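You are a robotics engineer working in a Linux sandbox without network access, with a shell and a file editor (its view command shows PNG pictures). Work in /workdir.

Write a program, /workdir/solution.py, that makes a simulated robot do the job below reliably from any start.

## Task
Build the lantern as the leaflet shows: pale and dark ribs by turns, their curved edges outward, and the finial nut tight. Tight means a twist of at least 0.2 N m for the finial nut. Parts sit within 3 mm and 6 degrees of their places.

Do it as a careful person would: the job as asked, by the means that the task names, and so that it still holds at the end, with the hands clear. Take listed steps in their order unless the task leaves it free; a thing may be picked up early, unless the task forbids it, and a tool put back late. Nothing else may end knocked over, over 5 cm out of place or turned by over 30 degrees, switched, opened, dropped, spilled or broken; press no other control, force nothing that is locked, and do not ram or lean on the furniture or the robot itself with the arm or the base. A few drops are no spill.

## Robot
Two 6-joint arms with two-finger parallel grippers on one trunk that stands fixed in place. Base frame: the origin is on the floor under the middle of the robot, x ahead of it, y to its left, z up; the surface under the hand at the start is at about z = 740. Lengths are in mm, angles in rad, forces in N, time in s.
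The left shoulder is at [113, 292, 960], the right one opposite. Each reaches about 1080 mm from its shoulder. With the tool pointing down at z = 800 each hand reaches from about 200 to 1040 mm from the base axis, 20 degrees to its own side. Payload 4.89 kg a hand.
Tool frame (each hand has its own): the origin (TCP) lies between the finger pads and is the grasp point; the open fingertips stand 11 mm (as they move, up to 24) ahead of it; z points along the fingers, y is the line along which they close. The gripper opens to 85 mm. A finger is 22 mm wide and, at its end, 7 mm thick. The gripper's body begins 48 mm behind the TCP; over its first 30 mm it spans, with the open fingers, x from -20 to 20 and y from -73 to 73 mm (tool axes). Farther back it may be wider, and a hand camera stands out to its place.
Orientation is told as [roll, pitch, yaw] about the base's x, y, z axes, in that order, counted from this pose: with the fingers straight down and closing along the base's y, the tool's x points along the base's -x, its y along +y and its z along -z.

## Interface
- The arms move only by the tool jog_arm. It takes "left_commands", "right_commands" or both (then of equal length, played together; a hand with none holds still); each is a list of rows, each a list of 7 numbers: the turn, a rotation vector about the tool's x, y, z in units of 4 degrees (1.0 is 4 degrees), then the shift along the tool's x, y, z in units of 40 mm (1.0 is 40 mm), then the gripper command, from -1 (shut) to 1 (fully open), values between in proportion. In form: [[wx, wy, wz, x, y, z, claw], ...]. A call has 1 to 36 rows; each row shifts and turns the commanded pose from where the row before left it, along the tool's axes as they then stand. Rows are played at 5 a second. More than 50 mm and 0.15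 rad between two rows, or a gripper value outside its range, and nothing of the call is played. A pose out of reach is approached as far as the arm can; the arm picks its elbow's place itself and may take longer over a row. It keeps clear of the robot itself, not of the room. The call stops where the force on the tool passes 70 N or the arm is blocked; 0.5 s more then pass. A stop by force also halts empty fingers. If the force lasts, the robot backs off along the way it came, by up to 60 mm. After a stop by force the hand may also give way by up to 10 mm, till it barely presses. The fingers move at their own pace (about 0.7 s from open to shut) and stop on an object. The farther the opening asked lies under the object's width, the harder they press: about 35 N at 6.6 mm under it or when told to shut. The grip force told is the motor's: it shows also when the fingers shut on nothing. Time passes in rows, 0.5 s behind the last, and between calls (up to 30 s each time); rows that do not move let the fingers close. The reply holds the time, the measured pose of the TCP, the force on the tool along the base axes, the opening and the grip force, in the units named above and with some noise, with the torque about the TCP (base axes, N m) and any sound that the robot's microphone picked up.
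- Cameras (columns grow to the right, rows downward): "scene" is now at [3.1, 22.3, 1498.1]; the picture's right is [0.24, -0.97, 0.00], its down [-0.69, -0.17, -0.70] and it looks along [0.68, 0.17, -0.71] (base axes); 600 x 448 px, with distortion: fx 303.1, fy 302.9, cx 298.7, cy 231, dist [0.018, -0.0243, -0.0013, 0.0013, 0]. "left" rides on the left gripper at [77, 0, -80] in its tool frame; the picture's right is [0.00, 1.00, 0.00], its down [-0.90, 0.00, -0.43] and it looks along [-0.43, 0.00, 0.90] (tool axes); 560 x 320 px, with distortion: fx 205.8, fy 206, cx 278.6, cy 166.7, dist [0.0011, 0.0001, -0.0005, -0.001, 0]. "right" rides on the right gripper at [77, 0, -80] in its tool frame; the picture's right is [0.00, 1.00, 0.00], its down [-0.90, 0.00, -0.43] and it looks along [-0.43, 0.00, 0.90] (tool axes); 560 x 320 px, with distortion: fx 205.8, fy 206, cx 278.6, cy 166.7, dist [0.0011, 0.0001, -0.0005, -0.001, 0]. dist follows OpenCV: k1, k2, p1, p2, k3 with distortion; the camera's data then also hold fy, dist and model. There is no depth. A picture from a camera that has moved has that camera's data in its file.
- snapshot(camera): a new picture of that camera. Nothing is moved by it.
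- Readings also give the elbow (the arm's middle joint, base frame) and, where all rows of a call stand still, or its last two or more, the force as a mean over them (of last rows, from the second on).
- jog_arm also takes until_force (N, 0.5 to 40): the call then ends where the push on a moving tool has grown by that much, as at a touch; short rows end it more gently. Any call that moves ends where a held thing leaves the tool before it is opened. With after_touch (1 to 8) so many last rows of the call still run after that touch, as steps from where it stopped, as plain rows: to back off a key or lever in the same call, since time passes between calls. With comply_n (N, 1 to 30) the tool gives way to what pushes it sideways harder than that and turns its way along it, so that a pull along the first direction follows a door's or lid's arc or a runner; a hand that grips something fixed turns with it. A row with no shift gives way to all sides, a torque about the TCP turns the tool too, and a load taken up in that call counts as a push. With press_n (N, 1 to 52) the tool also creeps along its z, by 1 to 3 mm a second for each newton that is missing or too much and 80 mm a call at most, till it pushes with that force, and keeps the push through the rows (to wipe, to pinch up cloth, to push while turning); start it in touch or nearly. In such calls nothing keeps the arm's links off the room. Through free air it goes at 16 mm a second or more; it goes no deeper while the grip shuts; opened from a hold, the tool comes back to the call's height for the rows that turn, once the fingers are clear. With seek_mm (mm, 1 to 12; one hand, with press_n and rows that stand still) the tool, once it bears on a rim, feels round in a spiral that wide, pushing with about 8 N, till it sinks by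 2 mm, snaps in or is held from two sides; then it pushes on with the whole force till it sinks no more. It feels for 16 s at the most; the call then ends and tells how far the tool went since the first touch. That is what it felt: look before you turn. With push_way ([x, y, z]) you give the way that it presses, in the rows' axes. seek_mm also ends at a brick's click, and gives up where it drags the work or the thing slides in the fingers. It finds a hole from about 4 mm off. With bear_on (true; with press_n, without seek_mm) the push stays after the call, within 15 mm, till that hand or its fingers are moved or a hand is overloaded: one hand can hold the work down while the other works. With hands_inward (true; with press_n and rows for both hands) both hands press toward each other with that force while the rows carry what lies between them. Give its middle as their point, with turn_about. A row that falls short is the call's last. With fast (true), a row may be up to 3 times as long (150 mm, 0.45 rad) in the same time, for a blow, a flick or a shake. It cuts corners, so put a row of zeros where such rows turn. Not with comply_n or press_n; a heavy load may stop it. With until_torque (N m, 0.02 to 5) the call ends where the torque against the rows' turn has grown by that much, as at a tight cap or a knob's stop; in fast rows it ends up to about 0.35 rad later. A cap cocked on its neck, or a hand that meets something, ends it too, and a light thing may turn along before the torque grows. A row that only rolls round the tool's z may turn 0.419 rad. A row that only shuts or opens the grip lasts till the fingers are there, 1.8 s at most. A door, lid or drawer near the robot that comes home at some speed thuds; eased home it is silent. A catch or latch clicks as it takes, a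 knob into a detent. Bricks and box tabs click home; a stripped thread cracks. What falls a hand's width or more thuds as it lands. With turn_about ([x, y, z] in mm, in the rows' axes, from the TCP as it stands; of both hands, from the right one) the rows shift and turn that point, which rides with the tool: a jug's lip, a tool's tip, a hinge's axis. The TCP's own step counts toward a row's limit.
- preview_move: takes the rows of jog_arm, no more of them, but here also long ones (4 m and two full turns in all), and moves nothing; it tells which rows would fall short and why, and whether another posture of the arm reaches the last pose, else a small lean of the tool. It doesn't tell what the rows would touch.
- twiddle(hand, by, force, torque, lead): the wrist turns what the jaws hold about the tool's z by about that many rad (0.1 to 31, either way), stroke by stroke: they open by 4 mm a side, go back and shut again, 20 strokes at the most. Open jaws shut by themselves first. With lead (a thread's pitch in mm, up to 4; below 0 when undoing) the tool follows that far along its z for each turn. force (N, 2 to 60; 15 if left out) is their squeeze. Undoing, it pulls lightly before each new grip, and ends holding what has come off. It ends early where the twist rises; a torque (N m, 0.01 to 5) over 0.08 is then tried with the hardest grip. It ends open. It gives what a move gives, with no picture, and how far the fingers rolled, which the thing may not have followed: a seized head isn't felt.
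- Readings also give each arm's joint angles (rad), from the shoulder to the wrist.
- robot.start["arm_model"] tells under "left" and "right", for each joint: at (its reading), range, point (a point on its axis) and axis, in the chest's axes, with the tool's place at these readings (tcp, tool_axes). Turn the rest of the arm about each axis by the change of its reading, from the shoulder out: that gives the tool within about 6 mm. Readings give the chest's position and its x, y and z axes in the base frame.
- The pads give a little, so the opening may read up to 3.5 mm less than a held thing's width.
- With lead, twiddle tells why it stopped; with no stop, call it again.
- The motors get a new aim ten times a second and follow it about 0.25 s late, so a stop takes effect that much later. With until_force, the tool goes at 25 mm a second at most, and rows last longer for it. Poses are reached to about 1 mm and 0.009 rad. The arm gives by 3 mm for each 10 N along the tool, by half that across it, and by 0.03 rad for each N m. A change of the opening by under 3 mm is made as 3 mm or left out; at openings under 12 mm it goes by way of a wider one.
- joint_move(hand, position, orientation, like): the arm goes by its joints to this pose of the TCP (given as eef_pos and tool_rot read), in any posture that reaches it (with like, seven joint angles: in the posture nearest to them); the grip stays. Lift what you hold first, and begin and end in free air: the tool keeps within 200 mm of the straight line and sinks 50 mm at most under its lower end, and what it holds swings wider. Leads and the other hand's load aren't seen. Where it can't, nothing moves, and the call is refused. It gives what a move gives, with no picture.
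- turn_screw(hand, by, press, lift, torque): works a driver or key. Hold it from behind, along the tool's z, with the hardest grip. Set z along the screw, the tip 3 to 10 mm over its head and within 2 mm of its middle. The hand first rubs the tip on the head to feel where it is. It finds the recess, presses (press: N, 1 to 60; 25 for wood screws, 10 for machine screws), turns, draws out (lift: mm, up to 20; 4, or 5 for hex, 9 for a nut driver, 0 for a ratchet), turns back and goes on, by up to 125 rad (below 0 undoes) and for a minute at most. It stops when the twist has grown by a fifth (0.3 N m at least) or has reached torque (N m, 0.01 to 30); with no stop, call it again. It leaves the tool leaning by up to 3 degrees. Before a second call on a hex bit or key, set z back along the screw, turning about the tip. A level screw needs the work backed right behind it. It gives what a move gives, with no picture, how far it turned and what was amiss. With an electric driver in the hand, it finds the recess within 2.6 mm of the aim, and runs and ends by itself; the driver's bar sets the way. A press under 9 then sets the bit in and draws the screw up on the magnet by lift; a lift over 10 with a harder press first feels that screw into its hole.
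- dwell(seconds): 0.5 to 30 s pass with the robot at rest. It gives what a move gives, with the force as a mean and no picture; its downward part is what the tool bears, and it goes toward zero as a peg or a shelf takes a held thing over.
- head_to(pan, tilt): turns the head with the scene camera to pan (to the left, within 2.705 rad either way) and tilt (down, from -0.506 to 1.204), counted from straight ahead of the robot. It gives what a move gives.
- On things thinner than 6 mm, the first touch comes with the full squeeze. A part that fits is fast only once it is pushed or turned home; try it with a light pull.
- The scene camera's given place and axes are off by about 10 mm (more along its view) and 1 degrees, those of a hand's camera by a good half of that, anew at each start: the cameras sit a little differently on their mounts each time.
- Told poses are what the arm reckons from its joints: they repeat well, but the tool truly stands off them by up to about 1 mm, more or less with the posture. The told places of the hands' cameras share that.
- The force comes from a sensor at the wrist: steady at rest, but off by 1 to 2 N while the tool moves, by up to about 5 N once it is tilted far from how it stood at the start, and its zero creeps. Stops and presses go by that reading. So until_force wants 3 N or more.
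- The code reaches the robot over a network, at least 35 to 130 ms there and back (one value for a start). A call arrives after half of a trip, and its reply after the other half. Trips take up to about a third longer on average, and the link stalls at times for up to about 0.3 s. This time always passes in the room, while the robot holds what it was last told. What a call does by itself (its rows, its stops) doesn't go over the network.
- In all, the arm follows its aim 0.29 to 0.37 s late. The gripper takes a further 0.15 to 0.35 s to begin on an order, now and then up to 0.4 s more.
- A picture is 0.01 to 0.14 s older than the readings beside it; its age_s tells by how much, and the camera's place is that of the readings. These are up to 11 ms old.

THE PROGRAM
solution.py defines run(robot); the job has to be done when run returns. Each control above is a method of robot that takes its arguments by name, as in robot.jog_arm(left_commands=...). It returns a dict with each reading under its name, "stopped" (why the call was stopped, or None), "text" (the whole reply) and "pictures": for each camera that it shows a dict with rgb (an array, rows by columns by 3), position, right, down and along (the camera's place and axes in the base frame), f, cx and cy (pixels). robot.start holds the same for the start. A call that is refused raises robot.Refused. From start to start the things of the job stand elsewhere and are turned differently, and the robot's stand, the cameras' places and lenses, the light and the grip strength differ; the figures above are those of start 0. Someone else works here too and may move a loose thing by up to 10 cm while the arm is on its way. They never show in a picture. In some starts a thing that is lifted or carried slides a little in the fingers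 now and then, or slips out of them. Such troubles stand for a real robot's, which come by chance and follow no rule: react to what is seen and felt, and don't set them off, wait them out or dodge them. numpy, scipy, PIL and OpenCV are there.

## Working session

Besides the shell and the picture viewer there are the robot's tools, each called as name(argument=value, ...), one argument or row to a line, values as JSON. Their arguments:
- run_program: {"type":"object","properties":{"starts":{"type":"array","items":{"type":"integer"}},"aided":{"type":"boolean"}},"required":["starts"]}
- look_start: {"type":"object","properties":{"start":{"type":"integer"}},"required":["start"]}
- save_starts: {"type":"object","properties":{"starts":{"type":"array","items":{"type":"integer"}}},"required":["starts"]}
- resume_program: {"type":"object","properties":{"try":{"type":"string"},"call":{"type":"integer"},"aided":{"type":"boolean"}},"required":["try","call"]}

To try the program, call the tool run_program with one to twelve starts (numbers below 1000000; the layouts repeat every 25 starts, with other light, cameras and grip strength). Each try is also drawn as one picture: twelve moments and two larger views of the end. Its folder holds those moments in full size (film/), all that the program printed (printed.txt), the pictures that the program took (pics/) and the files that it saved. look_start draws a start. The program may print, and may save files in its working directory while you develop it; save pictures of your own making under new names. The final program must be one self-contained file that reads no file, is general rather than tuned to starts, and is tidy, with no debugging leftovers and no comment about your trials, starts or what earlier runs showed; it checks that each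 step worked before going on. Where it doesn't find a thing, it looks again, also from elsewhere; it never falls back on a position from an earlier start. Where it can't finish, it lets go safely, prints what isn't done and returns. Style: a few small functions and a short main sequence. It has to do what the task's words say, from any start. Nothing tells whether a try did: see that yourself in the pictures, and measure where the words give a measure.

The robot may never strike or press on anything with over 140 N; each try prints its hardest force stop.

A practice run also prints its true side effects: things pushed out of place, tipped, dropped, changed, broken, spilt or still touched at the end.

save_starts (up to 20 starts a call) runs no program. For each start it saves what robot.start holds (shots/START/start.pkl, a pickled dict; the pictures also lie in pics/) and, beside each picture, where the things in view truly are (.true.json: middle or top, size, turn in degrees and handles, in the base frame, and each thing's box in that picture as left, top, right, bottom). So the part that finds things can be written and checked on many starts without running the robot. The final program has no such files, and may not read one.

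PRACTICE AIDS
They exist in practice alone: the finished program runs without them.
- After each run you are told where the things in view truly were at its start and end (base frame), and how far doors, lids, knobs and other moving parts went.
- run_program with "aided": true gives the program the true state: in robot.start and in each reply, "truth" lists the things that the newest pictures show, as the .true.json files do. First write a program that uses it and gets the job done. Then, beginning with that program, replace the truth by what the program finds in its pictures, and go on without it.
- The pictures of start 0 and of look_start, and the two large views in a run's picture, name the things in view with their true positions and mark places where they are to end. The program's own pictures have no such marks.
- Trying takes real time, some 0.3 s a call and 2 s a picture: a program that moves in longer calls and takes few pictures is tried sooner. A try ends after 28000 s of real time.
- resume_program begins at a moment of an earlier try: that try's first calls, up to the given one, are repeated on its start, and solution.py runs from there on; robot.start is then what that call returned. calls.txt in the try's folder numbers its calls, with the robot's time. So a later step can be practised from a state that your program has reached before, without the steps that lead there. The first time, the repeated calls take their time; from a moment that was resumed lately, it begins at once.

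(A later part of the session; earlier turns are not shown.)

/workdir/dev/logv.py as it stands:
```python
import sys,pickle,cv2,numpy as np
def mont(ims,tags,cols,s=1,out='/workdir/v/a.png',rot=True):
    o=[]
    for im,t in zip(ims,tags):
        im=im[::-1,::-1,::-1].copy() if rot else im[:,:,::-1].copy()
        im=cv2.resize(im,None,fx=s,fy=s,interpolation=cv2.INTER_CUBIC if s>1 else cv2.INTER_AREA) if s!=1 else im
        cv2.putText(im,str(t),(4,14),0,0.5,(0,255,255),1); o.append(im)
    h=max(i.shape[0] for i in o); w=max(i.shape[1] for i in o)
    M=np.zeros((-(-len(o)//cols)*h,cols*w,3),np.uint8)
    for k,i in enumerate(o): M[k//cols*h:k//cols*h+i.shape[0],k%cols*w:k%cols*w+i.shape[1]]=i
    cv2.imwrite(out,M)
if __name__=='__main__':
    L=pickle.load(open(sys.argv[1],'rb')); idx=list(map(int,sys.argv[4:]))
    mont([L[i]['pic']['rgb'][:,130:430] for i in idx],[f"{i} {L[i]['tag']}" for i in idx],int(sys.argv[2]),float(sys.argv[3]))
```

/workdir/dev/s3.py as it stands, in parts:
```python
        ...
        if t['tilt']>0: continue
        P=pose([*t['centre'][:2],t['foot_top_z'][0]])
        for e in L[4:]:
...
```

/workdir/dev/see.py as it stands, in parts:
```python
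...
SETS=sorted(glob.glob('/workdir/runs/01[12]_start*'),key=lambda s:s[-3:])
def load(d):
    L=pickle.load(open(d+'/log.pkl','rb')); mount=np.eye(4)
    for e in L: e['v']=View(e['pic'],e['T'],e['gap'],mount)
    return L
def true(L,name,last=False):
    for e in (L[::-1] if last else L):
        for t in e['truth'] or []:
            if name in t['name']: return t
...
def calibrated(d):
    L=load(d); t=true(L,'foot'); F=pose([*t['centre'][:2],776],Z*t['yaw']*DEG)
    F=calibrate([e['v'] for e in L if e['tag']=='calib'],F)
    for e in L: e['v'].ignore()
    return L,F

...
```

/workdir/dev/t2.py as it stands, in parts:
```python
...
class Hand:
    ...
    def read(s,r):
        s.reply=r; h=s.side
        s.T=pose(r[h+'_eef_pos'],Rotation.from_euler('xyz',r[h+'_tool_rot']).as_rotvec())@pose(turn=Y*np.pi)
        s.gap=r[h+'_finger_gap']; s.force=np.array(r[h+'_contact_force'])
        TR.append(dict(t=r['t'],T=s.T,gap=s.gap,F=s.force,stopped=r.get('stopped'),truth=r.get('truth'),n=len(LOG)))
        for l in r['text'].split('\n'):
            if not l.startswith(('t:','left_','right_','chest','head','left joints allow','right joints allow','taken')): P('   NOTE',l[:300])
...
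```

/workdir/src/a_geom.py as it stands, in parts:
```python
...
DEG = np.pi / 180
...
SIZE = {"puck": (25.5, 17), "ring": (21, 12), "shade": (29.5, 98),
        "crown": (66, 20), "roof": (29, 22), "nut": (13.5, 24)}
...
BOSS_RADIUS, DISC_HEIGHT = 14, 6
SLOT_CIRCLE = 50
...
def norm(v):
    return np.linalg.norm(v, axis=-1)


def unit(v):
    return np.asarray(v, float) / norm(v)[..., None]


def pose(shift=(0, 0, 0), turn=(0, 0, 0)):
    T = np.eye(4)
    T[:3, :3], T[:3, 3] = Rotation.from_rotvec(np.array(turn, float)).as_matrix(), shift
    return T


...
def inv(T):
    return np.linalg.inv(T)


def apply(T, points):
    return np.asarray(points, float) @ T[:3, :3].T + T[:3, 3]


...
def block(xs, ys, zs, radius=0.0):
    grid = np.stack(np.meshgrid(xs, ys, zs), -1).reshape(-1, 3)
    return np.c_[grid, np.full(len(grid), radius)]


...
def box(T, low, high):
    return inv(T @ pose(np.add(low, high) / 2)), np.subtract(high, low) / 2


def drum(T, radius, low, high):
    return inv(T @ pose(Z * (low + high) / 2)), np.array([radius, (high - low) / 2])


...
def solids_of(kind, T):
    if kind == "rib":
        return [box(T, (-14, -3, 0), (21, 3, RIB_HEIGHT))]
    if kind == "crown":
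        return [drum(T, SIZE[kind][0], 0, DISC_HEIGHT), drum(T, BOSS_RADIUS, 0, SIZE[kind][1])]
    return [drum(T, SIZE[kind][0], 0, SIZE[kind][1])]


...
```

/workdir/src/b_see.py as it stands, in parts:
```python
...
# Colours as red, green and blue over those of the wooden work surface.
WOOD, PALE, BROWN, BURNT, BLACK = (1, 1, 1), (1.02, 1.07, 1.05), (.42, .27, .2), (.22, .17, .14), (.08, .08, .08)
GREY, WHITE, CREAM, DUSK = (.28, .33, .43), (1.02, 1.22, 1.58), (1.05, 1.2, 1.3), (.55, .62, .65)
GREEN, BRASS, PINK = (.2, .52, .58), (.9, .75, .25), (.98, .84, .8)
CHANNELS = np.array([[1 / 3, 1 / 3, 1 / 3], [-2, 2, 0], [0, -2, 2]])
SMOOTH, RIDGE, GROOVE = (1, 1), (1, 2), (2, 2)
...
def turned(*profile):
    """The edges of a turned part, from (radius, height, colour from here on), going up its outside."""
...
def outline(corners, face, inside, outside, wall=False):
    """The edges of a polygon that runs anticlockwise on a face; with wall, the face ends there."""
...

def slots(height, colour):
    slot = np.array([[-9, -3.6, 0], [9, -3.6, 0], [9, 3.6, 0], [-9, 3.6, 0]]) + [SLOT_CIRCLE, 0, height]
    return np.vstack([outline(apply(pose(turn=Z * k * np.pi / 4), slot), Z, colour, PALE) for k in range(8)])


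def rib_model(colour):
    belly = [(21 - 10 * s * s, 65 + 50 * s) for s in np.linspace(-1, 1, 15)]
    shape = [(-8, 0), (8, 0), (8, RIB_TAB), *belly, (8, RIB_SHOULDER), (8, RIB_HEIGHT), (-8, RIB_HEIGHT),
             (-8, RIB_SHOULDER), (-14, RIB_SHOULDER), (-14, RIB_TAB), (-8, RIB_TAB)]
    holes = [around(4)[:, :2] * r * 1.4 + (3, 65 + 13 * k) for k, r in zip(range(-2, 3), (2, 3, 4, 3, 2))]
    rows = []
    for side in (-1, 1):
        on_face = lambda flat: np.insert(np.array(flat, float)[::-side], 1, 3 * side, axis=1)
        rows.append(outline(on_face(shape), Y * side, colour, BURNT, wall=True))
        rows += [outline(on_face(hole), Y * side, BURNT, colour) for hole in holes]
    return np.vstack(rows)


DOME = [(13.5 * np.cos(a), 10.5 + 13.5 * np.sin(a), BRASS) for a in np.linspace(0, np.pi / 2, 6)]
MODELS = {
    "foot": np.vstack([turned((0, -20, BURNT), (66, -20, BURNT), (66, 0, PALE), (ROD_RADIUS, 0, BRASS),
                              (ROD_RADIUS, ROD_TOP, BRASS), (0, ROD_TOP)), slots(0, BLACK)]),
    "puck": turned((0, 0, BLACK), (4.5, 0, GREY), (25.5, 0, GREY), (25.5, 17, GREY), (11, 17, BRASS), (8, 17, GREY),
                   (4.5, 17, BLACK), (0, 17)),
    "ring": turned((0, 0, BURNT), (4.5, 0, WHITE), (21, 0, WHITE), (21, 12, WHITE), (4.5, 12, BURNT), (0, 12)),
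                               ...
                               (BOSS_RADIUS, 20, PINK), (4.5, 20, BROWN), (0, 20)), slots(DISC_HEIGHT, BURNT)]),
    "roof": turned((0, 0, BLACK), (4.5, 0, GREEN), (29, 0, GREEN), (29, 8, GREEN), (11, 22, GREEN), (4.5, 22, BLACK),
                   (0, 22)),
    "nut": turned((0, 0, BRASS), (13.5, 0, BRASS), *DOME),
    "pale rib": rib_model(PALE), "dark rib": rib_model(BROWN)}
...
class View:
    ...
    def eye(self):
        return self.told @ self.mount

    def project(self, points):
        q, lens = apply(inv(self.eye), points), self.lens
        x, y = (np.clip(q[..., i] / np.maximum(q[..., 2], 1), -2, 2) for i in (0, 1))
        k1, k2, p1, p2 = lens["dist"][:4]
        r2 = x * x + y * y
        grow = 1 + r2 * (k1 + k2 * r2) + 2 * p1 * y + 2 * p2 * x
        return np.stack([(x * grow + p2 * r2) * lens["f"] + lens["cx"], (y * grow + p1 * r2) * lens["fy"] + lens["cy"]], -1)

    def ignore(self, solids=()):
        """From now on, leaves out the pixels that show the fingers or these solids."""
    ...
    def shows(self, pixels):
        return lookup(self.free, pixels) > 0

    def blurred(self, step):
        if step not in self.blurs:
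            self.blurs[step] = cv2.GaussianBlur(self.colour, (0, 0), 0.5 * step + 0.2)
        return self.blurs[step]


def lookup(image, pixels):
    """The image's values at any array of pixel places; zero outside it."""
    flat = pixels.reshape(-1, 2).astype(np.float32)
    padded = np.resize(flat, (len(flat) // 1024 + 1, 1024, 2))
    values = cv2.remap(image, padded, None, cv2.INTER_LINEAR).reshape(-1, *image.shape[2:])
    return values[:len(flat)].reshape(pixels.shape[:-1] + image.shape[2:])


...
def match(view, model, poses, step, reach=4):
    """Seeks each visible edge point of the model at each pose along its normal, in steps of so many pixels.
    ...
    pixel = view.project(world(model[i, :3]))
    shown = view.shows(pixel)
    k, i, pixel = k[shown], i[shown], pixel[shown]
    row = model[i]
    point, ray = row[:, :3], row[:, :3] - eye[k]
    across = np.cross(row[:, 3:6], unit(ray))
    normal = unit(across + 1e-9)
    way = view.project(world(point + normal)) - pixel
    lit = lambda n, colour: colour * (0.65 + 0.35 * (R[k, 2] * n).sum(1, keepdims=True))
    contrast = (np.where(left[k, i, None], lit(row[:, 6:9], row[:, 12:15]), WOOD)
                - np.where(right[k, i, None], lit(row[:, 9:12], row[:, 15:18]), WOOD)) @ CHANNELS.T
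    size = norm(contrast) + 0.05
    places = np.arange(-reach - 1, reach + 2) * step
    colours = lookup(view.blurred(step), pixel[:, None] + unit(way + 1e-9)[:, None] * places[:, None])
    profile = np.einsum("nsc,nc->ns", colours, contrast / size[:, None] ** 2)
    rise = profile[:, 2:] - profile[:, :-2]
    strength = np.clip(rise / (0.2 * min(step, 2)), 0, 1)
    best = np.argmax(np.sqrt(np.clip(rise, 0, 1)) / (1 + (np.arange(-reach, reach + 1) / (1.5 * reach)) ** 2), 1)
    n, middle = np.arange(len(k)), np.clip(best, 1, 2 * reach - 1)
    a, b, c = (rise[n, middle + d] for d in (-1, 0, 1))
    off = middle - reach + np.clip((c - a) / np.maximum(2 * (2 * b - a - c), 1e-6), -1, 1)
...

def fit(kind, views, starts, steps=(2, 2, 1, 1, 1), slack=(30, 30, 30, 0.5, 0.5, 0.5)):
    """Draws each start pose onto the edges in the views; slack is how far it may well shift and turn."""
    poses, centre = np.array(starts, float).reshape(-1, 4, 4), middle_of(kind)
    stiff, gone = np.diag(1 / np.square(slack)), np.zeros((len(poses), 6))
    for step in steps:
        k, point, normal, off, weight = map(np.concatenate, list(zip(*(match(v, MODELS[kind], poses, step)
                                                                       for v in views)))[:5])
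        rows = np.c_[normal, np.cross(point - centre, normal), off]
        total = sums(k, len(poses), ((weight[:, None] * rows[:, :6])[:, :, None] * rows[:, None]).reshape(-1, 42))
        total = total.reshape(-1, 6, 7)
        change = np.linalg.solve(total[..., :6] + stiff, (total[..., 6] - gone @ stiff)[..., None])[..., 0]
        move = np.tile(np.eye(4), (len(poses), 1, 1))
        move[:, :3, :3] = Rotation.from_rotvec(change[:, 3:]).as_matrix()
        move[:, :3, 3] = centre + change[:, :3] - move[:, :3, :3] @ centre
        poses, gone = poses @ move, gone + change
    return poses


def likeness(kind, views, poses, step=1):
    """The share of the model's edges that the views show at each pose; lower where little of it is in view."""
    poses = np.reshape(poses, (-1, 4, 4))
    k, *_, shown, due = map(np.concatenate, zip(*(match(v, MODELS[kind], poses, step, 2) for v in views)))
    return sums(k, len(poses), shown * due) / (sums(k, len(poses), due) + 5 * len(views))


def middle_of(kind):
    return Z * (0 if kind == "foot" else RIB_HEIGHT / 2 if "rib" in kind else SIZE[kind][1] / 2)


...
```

View /workdir/v/a.png

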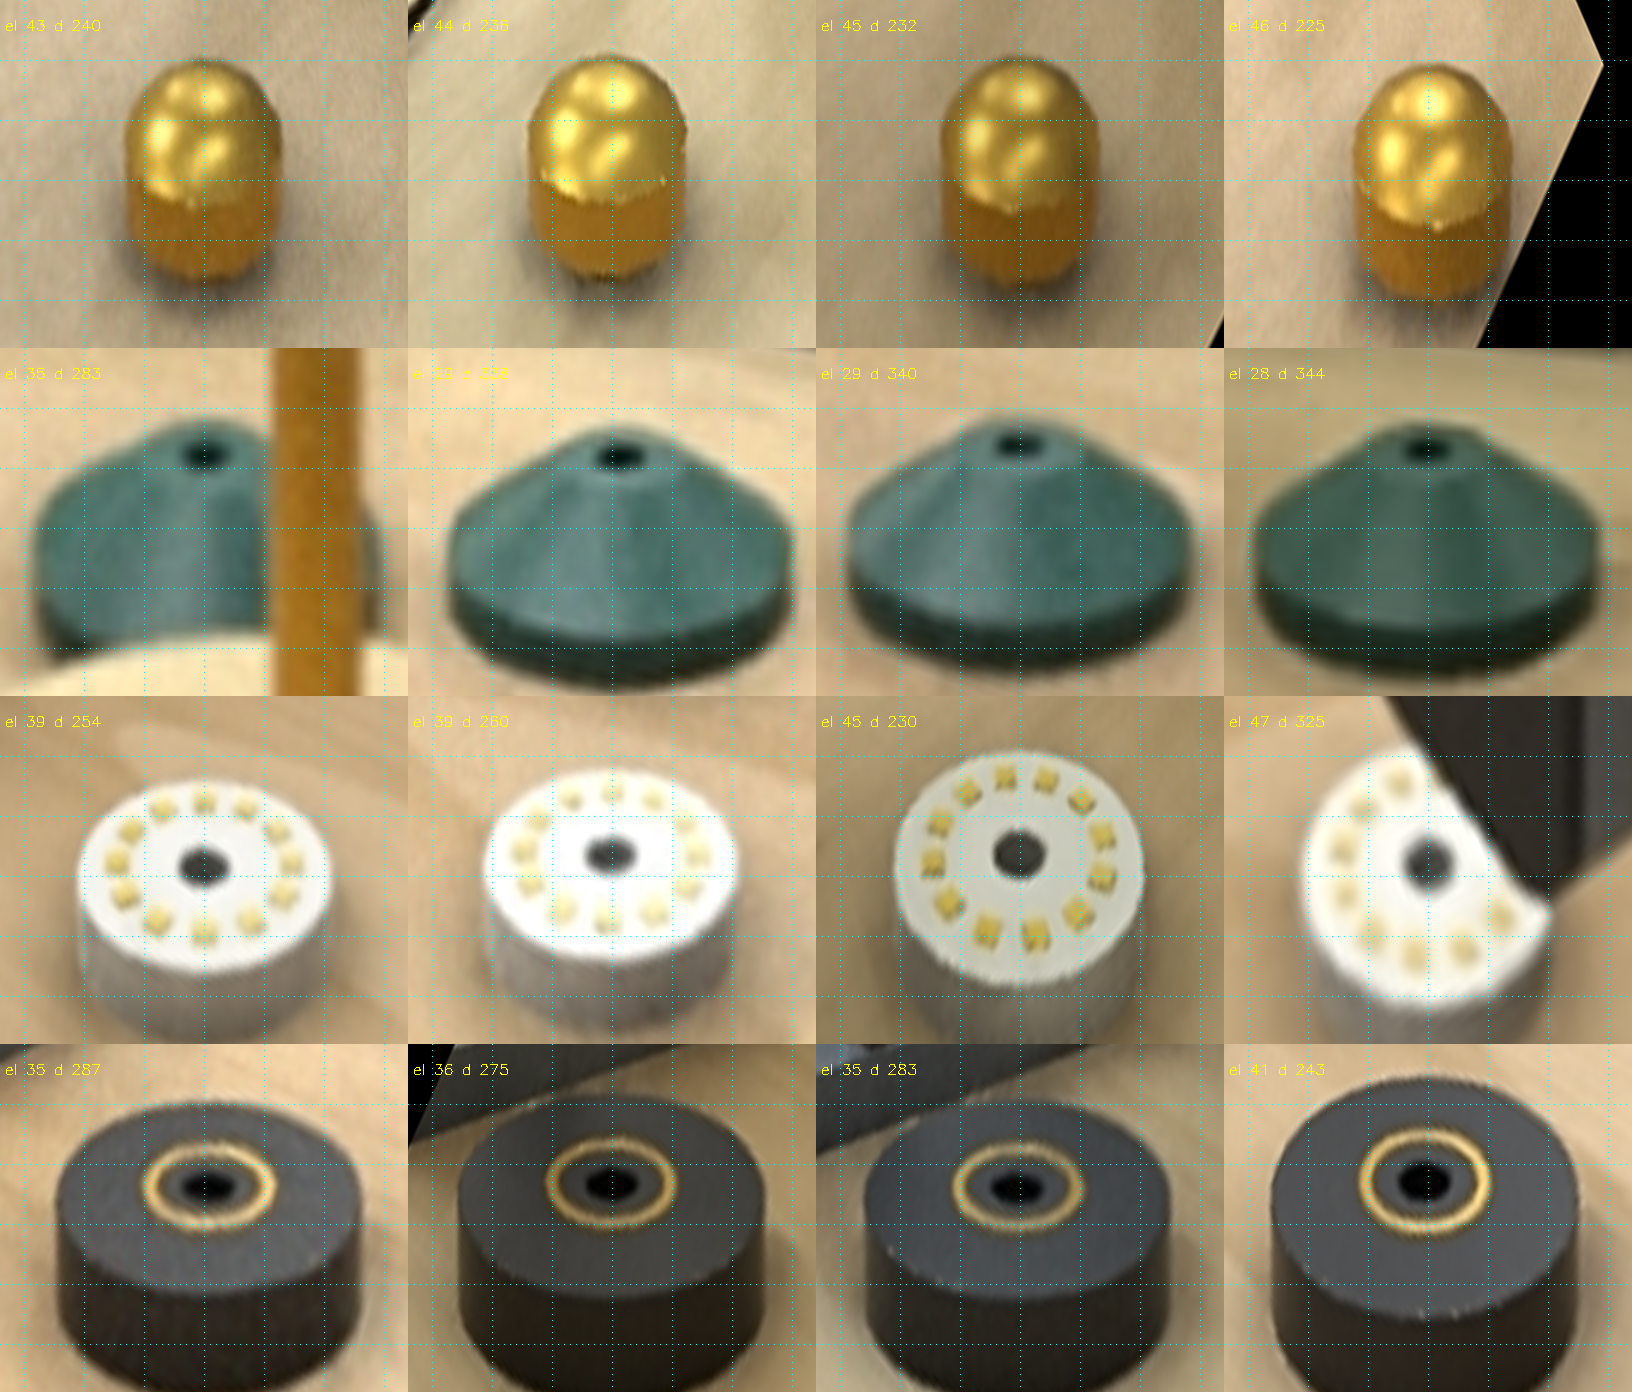

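```bash
cd /workdir && python3 - <<'EOF'
s=open('src/b_see.py').read()
s=s.replace('DOME = [(13.5 * np.cos(a), 10.5 + 13.5 * np.sin(a), BRASS) for a in np.linspace(0, np.pi / 2, 6)]\n','')
s=s.replace('"nut": turned((0, 0, BRASS), (13.5, 0, BRASS), *DOME),','''"nut": turned((0, 6, BRASS), (13.3, 6, BRASS), (13.3, 18, BRASS), (12, 20.4, BRASS), (9.5, 22.2, BRASS),
                  (5.5, 23.5, BRASS), (0, 24)),''')
s=s.replace("(29, 8, GREEN), (11, 22, GREEN)","(29, 7, GREEN), (8, 22, GREEN)")
s=s.replace("(0.65 + 0.35 * (R[k, 2] * n).sum(1, keepdims=True))","(0.6 + 0.4 * (R[k, 2] * n).sum(1, keepdims=True))")
s=s.replace("    size = norm(contrast) + 0.05\n","    contrast[:, 0] -= np.clip(contrast[:, 0], -0.15, 0.15)\n    size = norm(contrast) + 0.05\n")
open('src/b_see.py','w').write(s)
EOF
cd dev && cat > s4.py <<'EOF'
from see import *
from collections import defaultdict
G=defaultdict(list); C=defaultdict(list)
spots={'puck':[('top',18,17),('gold',9.5,17),('hole',1,17),('side',25.5,8)],'ring':[('top',8.5,12),('led',14.7,12),('hole',1,12),('side',21,7)],'shade':[('rim',28.3,98),('in',15,98),('side',29.5,60),('sidelow',29.5,15)],
'crown':[('top',30,6),('boss',9,20),('hole',1,20),('bside',14,13),('side',66,3)],'roof':[('cone',19,14),('side',29,4)],'nut':[('top',5,23),('side',13.3,12)]}
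def col(v,p): 
    uv=v.project(p); ok=v.shows(uv); return list(lookup(v.colour,uv)[ok]@np.linalg.inv(CHANNELS).T)
for d in SETS:
    L,F=calibrated(d); dz=F[2,3]-776; V=[e['v'] for e in L[1:]]
    for k in list(SIZE)+['foot','rib']:
        if k=='rib':
            items=[(t['name'],pose([*t['centre'][:2],751+dz],Z*t['yaw']*DEG)@pose([-3.5,0,0])) for t in L[2]['truth'] if 'rib' in t['name']]
        elif k=='foot': items=[('foot',F)]
        else:
            t=true(L,k)
            if t['tilt']>0: continue
            items=[(k,pose([*t['centre'][:2],t['foot_top_z'][0]+dz],Z*t['yaw']*DEG))]
        for name,P in items:
            P=fit(name,V,P,slack=(3,3,1e-3,1e-5,1e-5,.1) if k!='rib' else (3,3,1e-3,.02,.02,.02))[0]
            for v in V:
                _,p,n,off,w,sh,due=match(v,MODELS[name],P[None],1,3)
                for a,b,o,ww,s_ in zip(p,n,off,w,sh):
                    if k=='rib': G[(k,round(a[0]/4)*4,round(a[2]/25)*25)].append((b[0],b[2],o,ww,s_)); continue
                    r=np.hypot(*a[:2]); key=(k,round(r,1),round(a[2],0)) if not(k in('foot','crown') and 40<r<60) else (k,'slot',round(r/6)*6)
                    if k in('foot','shade') and 0<a[2]<(150 if k=='foot' else 97): key=(k,round(r,1),'mid')
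                    G[key].append((b[:2]@a[:2]/r,b[2],o,ww,s_))
                e=apply(inv(P),v.eye[:3,3]); u=unit(e*[1,1,0])
                for tag,r,z in spots.get(k,[]):
                    if 'side' in tag and e[2]/norm(e)>.85: continue
                    C[(k,tag)]+=col(v,apply(P,[u*r+Z*z]))
                if k=='rib' and abs(unit(e)[1])>.4: C[(name,'face')]+=col(v,apply(P,[[-7,3*np.sign(e[1]),90]]))
                if k=='rib' and unit(e)[0]<-.4: C[(name,'edge')]+=col(v,apply(P,[[-14,0,90]]))
                if k=='foot': C[(k,'top')]+=col(v,apply(P,[[0,30,0]])); C[(k,'slot')]+=col(v,apply(P,[[0,50,0]])); C[(k,'board')]+=col(v,apply(P,[[100,60,-26]]));C[(k,'table')]+=col(v,apply(P,[[60,-125,-36]]))
for key in sorted(G,key=str):
    a=np.array(G[key]); w=a[:,3]
    if len(a)<400 or key[0]=='rib' and len(a)<2500: continue
    x=np.linalg.solve(a[:,:2].T*w@a[:,:2]+np.eye(2)*w.sum()*.01,a[:,:2].T*w@a[:,2]); print(*key,x,'%.2f'%a[:,4].mean(),end=' | ')
print()
for key in C: a=np.array(C[key]); print(*key,np.median(a,0),'ch',np.median(a@CHANNELS.T,0),'+-',np.subtract(*np.percentile(a@CHANNELS.T,[84,16],axis=0))/2)
EOF
python3 s4.py
```

```text
crown slot 42 [0.74 0.  ] 0.93 | crown slot 48 [-1.57  0.08] 0.95 | crown slot 54 [-1.35 -0.  ] 0.96 | crown slot 60 [-0.79  0.02] 0.91 | crown 14.0 20.0 [-0.18 -0.21] 0.86 | crown 14.0 6.0 [0.38 0.67] 0.94 | crown 4.5 20.0 [-0.41 -0.34] 0.96 | crown 66.0 0.0 [2.06 2.15] 0.44 | crown 66.0 6.0 [-0.6  -0.08] 0.55 | foot slot 42 [0.15 0.19] 0.95 | foot slot 48 [0.67 0.13] 0.96 | foot slot 54 [0.79 0.12] 0.96 | foot slot 60 [-0.15  0.07] 0.94 | foot 3.5 mid [0.19 0.  ] 0.96 | foot 3.5 0.0 [0.02 0.18] 0.97 | foot 3.5 154.0 [ 0.16 -0.23] 0.72 | foot 66.0 -20.0 [ 0.98 -0.51] 0.58 | foot 66.0 0.0 [-0.28 -0.08] 0.68 | nut 12.0 20.0 [-0.84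  0.03] 0.86 | nut 13.3 18.0 [-0.07 -1.44] 0.80 | nut 13.3 6.0 [-0.73 -0.85] 0.92 | puck 11.0 17.0 [1.31 0.33] 0.48 | puck 25.5 0.0 [-0.12  0.58] 0.92 | puck 25.5 17.0 [-0.26 -0.1 ] 0.92 | puck 4.5 17.0 [-0.97 -0.1 ] 0.78 | puck 8.0 17.0 [-0.78  0.21] 0.53 | rib -16 100 [-0.08 -0.  ] 0.75 | rib -16 25 [ 0.29 -0.  ] 0.68 | rib -16 50 [ 0.21 -0.  ] 0.74 | rib -16 75 [ 0.08 -0.  ] 0.77 | rib -8 0 [-2.26  0.  ] 0.20 | rib -8 125 [-0.08 -0.  ] 0.77 | rib 0 50 [-0.33  0.48] 0.43 | rib 0 75 [0.1  0.17] 0.52 | rib 16 100 [-0.14  0.08] 0.74 | rib 16 25 [ 0.15 -0.1 ] 0.83 | rib 20 50 [-0.14 -0.  ] 0.81 | rib 20 75 [-0.11 -0.06] 0.77 | rib 4 50 [ 0.65 -0.55] 0.40 | rib 4 75 [ 0.46 -0.5 ] 0.47 | rib 8 0 [-0.37 -0.  ] 0.42 | rib 8 125 [0.32 0.67] 0.45 | ring 21.0 0.0 [-1.04 -0.67] 0.74 | ring 21.0 12.0 [ 0.26 -0.23] 0.93 | ring 4.5 12.0 [-0.52 -0.54] 0.90 | roof 29.0 0.0 [0.18 0.68] 0.90 | roof 29.0 7.0 [-0.12  0.65] 0.93 | roof 4.5 22.0 [-0.64 -0.37] 0.86 | roof 8.0 22.0 [ 3.18 -0.36] 0.15 | shade 27.0 98.0 [-1.01 -0.17] 0.78 | shade 29.5 mid [-0.42  0.  ] 0.31 | shade 29.5 0.0 [0.96 0.93] 0.62 | shade 29.5 98.0 [0.52 0.04] 0.74 | 
puck top [0.37 0.42 0.53] ch [0.44 0.11 0.23] +- [0.07 0.02 0.04]
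puck gold [0.77 0.77 0.71] ch [ 0.75  0.01 -0.11] +- [0.17 0.08 0.07]
puck hole [0.02 0.02 0.02] ch [ 0.02 -0.    0.  ] +- [0.03 0.02 0.02]
puck side [0.17 0.16 0.14] ch [ 0.15 -0.02 -0.02] +- [0.02 0.01 0.02]
ring top [1.16 1.32 1.65] ch [1.38 0.32 0.65] +- [0.09 0.04 0.09]
ring led [1.11 1.22 1.27] ch [1.2  0.2  0.09] +- [0.16 0.08 0.29]
ring hole [0.3  0.32 0.37] ch [0.33 0.07 0.1 ] +- [0.12 0.05 0.09]
ring side [0.58 0.61 0.68] ch [0.62 0.06 0.16] +- [0.12 0.04 0.09]
shade rim [1.04 1.12 1.25] ch [1.13 0.17 0.24] +- [0.13 0.04 0.1 ]
shade in [0.44 0.46 0.44] ch [ 0.44  0.04 -0.03] +- [0.15 0.03 0.04]
shade side [0.82 0.84 0.82] ch [ 0.83  0.05 -0.03] +- [0.04 0.02 0.03]
shade sidelow [0.64 0.65 0.62] ch [ 0.64  0.02 -0.03] +- [0.07 0.02 0.03]
crown top [0.99 0.99 0.95] ch [ 0.98 -0.   -0.06] +- [0.06 0.03 0.05]
crown boss [0.99 0.92 0.92] ch [ 0.94 -0.15  0.02] +- [0.06 0.02 0.03]
crown hole [0.27 0.2  0.13] ch [ 0.2  -0.15 -0.14] +- [0.07 0.04 0.05]
crown bside [0.55 0.45 0.4 ] ch [ 0.47 -0.18 -0.11] +- [0.06 0.02 0.02]
crown side [0.29 0.23 0.16] ch [ 0.22 -0.07 -0.13] +- [0.13 0.02 0.04]
nut top [0.93 0.86 0.45] ch [ 0.75 -0.14 -0.79] +- [0.12 0.03 0.06]
nut side [0.62 0.46 0.16] ch [ 0.41 -0.3  -0.6 ] +- [0.03 0.02 0.04]
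foot top [1.07 1.1  1.09] ch [ 1.09  0.02 -0.03] +- [0.31 0.19 0.34]
foot slot [0.1  0.09 0.09] ch [ 0.09 -0.03 -0.05] +- [0.22 0.16 0.35]
foot board [1.02 1.01 1.01] ch [ 1.01 -0.01 -0.01] +- [0.06 0.03 0.02]
foot table [1.12 1.15 1.17] ch [1.15 0.07 0.04] +- [0.07 0.03 0.02]
pale rib edge [0.26 0.23 0.2 ] ch [ 0.23 -0.06 -0.05] +- [0.05 0.02 0.05]
dark rib edge [0.25 0.21 0.19] ch [ 0.22 -0.07 -0.03] +- [0.04 0.01 0.03]
dark rib face [0.34 0.26 0.21] ch [ 0.27 -0.15 -0.09] +- [0.04 0.02 0.02]
pale rib face [0.66 0.64 0.58] ch [ 0.62 -0.02 -0.13] +- [0.08 0.03 0.03]
roof cone [0.32 0.51 0.61] ch [0.48 0.4  0.19] +- [0.06 0.04 0.04]
roof side [0.17 0.23 0.2 ] ch [ 0.2   0.09 -0.04] +- [0.07 0.03 0.03]
```

```bash
cd /workdir && python3 - <<'EOF'
s=open('src/b_see.py').read()
old=s[s.index("WOOD, PALE"):s.index("CHANNELS =")]
new='''WOOD, PALE, BROWN, BURNT = (1, 1, 1), (1.05, 1.08, 1.05), (.56, .46, .43), (.4, .35, .33)
GREY, WHITE, CREAM, DUSK = (.37, .42, .53), (1.16, 1.32, 1.65), (1.25, 1.37, 1.55), (.5, .52, .5)
GREEN, BRASS, PINK, BLACK = (.33, .53, .66), (.95, .85, .42), (.97, .88, .88), (.12, .11, .1)
GILT, YELLOW = (.85, .85, .72), (1.12, 1.24, 1.25)
SIDE_LIGHT = np.array([.6, .55, .47])
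'''
s=s.replace(old,new)
old=s[s.index('    "puck": turned('):s.index('    "nut": turned(')]
new='''    "puck": turned((0, 0, BLACK), (4, 0, GREY), (25.5, 0, GREY), (25.5, 17, GREY), (11, 17, GILT), (8, 17, GREY),
                   (4, 17, BLACK), (0, 17)),
    "ring": turned((0, 0, BURNT), (4, 0, WHITE), (21, 0, WHITE), (21, 12, WHITE), (16.7, 12, YELLOW), (12.5, 12, WHITE),
                   (4, 12, BURNT), (0, 12)),
    "shade": turned((0, 0, DUSK), (26.5, 0, CREAM), (29.5, 0, CREAM), (29.5, 98, CREAM), (26.5, 98, DUSK), (0, 98)),
    "crown": np.vstack([turned((0, 0, PALE), (66, 0, BURNT), (66, DISC_HEIGHT, PALE), (BOSS_RADIUS, DISC_HEIGHT, PINK),
                               (BOSS_RADIUS, 20, PINK), (4, 20, BLACK), (0, 20)), slots(DISC_HEIGHT, Z), slots(0, -Z)]),
    "roof": turned((0, 0, BLACK), (4, 0, GREEN), (29, 0, GREEN), (29, 7, GREEN), (9, 22, GREEN), (4, 22, BLACK), (0, 22)),
'''
s=s.replace(old,new).replace("slots(0, BLACK)","slots(0, Z)")
old=s[s.index('def slots('):s.index('def rib_model')]
new='''def slots(height, face):
    slot = np.array([[-1, -1, 0], [1, -1, 0], [1, 1, 0], [-1, 1, 0]]) * [8.6, 3.4 * face[2], 0] + [SLOT_CIRCLE, 0, height]
    return np.vstack([outline(apply(pose(turn=Z * k * np.pi / 4), slot), face, BLACK, PALE) for k in range(8)])


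'''
s=s.replace(old,new)
s=s.replace("colour * (0.6 + 0.4 * (R[k, 2] * n).sum(1, keepdims=True))","colour * (SIDE_LIGHT + (1 - SIDE_LIGHT) * (R[k, 2] * n).sum(1, keepdims=True))")
s=s.replace("rows += [outline(on_face(hole), Y * side, BURNT, colour)","rows += [outline(on_face(hole), Y * side, BLACK, colour)")
s=s.replace("def fit(kind, views, starts, steps=(2, 2, 1, 1, 1), slack=(30, 30, 30, 0.5, 0.5, 0.5)):","def fit(kind, views, starts, steps=(2, 2, 1, 1, 1), slack=(30, 30, 30, 0.5, 0.5, 0.5), thin=1):")
s=s.replace("match(v, MODELS[kind], poses, step)\n","match(v, MODELS[kind][::thin], poses, step)\n")
s=s.replace("def likeness(kind, views, poses, step=1):","def likeness(kind, views, poses, step=1, thin=1):")
s=s.replace("match(v, MODELS[kind], poses, step, 2)","match(v, MODELS[kind][::thin], poses, step, 2)").replace("+ 5 * len(views))","+ 5 * len(views) / thin)")
s+='''

# ---------------------------------------------------------------- searching for a part

def busy(views, points):
    """How much of an edge the views show near each point."""
    total = count = 0
    for view in views:
        slope = np.sqrt(np.square(np.gradient(view.blurred(1), axis=(0, 1))).sum((0, 3)))
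        pixels = view.project(points)
        near = cv2.GaussianBlur(np.clip(slope / 0.04 - 0.7, 0, 1) * view.free, (0, 0), 3)
        total, count = total + np.sqrt(lookup(near, pixels)), count + view.shows(pixels)
    return total / (count + 0.5)


def lies(kind, tips):
    """The part's poses over a spot of a level surface, tipped by these angles, in all directions."""
    spins = {"foot": (0, 15, 30), "crown": (0, 15, 30)}.get(kind, (0, 90, 180, 270) if "rib" in kind else (0,))
    poses = []
    for tip in tips:
        count = max(1, round(np.sin(tip * DEG) * (16 if "rib" in kind or kind == "shade" else 8)))
        for turn in np.arange(count) * 2 * np.pi / count:
            for spin in spins:
                T = pose(turn=Z * turn) @ pose(turn=X * tip * DEG) @ pose(turn=Z * spin * DEG) @ pose(-middle_of(kind))
                poses.append(pose(-Z * apply(T, MODELS[kind][:, :3])[:, 2].min()) @ T)
    return np.array(poses)


def flipped(kind, T):
    return T @ pose(2 * middle_of(kind), X * np.pi)


def search(kind, views, spots, tips, tries):
    """The likeliest poses of a part that rests somewhere near these spots, best first, and their likeness."""
    turns = lies(kind, tips)
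    sharp = MODELS[kind][MODELS[kind][:, 19] == 2, :3]
    marks = np.array([apply(T, sharp[np.linspace(0, len(sharp) - 1, 13).astype(int)]) for T in turns])
    promise = busy(views, spots[:, None, None] + marks).mean(2)
    at, way = np.unravel_index(np.argsort(-promise, axis=None)[:tries], promise.shape)
    poses = turns[way]
    poses[:, :3, 3] += spots[at]
    thin = 7 if len(MODELS[kind]) > 500 else 3
    poses = np.concatenate([fit(kind, views, batch, (3, 3, 2), (20, 20, 20, 0.1, 0.1, 0.1), thin)
                            for batch in np.array_split(poses, len(poses) // 500 + 1)])
    poses = fit(kind, views, poses[np.argsort(-likeness(kind, views, poses, 2, thin))[:40]])
    score = likeness(kind, views, poses)
    return poses[np.argsort(-score)], np.sort(score)[::-1]
'''
open('src/b_see.py','w').write(s)
EOF
cd dev && cat > s5.py <<'EOF'
from see import *
rows={k:[] for k in ['foot']+list(SIZE)}
for d in SETS:
    L=load(d); t0=time.time(); t=true(L,'foot')
    P,sc=search('foot',[L[0]['v']],block(np.arange(400,1100,20),np.arange(-200,800,20),[756])[:,:3],[0],600)
    far=norm(P[:,:2,3]-t['centre'][:2])>20
    rows['foot'].append([norm(P[0,:2,3]-t['centre'][:2]),sc[0],sc[far].max(initial=0),time.time()-t0])
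    L,F=calibrated(d); B=F@pose(-Z*26); V=[e['v'] for e in L[1:6]]
    known=[drum(F,66,-26,0),drum(F,4,0,154)]+[box(B,(s*255-13,-65,0),(s*255+13,125,16)) for s in(1,-1)]+[solids_of('rib',B@pose([s*255,n,1],Z*np.pi*(s<0)))[0] for s in(1,-1) for n in(-45,5,55,105)]
    for v in V: v.ignore(known)
    spots=apply(B,block(np.arange(-400,401,20),np.arange(-140,301,20),[-5])[:,:3])
    for k in SIZE:
        t=true(L,k); t0=time.time()
        P,sc=search(k,V,spots,[0] if t['tilt']<45 else [90],400); c=np.array([apply(p,middle_of(k)) for p in P]); far=norm(c-t['centre'])>8
        rows[k].append([norm(c[0]-t['centre']),sc[0],sc[far].max(initial=0),time.time()-t0])
for k in rows:
    r=np.array(rows[k]); print(k,'time %.1f'%r[:,3].mean()); print('  err',r[:,0].round(0)); print('  top',r[:,1]); print('  2nd',r[:,2])
EOF
python3 s5.py
```

```text
foot time 0.2
  err [ 5.  8.  2.  2.  5.  6.  8. 11.  6. 11. 14.  5.  8.  2.  8.  7.]
  top [0.86 0.85 0.86 0.85 0.85 0.88 0.85 0.86 0.84 0.88 0.85 0.86 0.85 0.85 0.85 0.85]
  2nd [0.63 0.63 0.68 0.47 0.63 0.52 0.67 0.62 0.64 0.47 0.6  0.61 0.6  0.46 0.6  0.62]
puck time 0.3
  err [2. 1. 1. 1. 2. 0. 1. 1. 2. 1. 2. 1. 1. 1. 1. 1.]
  top [0.85 0.79 0.87 0.84 0.84 0.68 0.85 0.83 0.76 0.72 0.7  0.83 0.86 0.76 0.71 0.84]
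  2nd [0.59 0.36 0.41 0.39 0.37 0.46 0.34 0.39 0.38 0.37 0.38 0.41 0.36 0.55 0.51 0.4 ]
ring time 0.4
  err [  1.   1.   2.   1.   1.   3.   8.   1.   1.   5.   1.   4.   1.   1. 477.   2.]
  top [0.85 0.87 0.77 0.81 0.77 0.62 0.43 0.72 0.87 0.56 0.89 0.49 0.67 0.69 0.42 0.75]
  2nd [0.46 0.43 0.34 0.4  0.52 0.44 0.41 0.44 0.37 0.49 0.52 0.46 0.42 0.33 0.42 0.52]
shade time 0.3
  err [2. 2. 5. 2. 1. 6. 1. 2. 2. 1. 1. 1. 2. 1. 1. 2.]
  top [0.58 0.64 0.43 0.68 0.76 0.45 0.73 0.6  0.58 0.7  0.48 0.68 0.55 0.67 0.55 0.7 ]
  2nd [0.28 0.29 0.43 0.25 0.3  0.45 0.27 0.3  0.29 0.28 0.3  0.28 0.29 0.28 0.25 0.26]
crown time 0.8
  err [1. 1. 0. 2. 1. 1. 1. 1. 1. 1. 1. 1. 1. 2. 1. 2.]
  top [0.74 0.75 0.79 0.79 0.73 0.76 0.76 0.78 0.72 0.77 0.73 0.73 0.8  0.77 0.72 0.76]
  2nd [0.29 0.37 0.37 0.37 0.2  0.41 0.34 0.36 0.22 0.37 0.25 0.22 0.37 0.41 0.21 0.34]
roof time 0.3
  err [2. 1. 2. 1. 2. 1. 2. 1. 2. 2. 1. 1. 1. 2. 1. 2.]
  top [0.85 0.84 0.83 0.84 0.8  0.85 0.69 0.81 0.84 0.83 0.83 0.8  0.84 0.59 0.85 0.81]
  2nd [0.49 0.47 0.5  0.46 0.5  0.53 0.52 0.49 0.47 0.47 0.47 0.47 0.51 0.48 0.47 0.52]
nut time 0.2
  err [1. 3. 2. 3. 2. 3. 2. 2. 2. 3. 3. 2. 2. 3. 1. 1.]
  top [0.79 0.64 0.73 0.73 0.79 0.67 0.79 0.78 0.78 0.69 0.77 0.77 0.78 0.77 0.76 0.78]
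  2nd [0.47 0.45 0.53 0.5  0.53 0.44 0.52 0.48 0.37 0.42 0.43 0.47 0.57 0.4  0.37 0.56]
```

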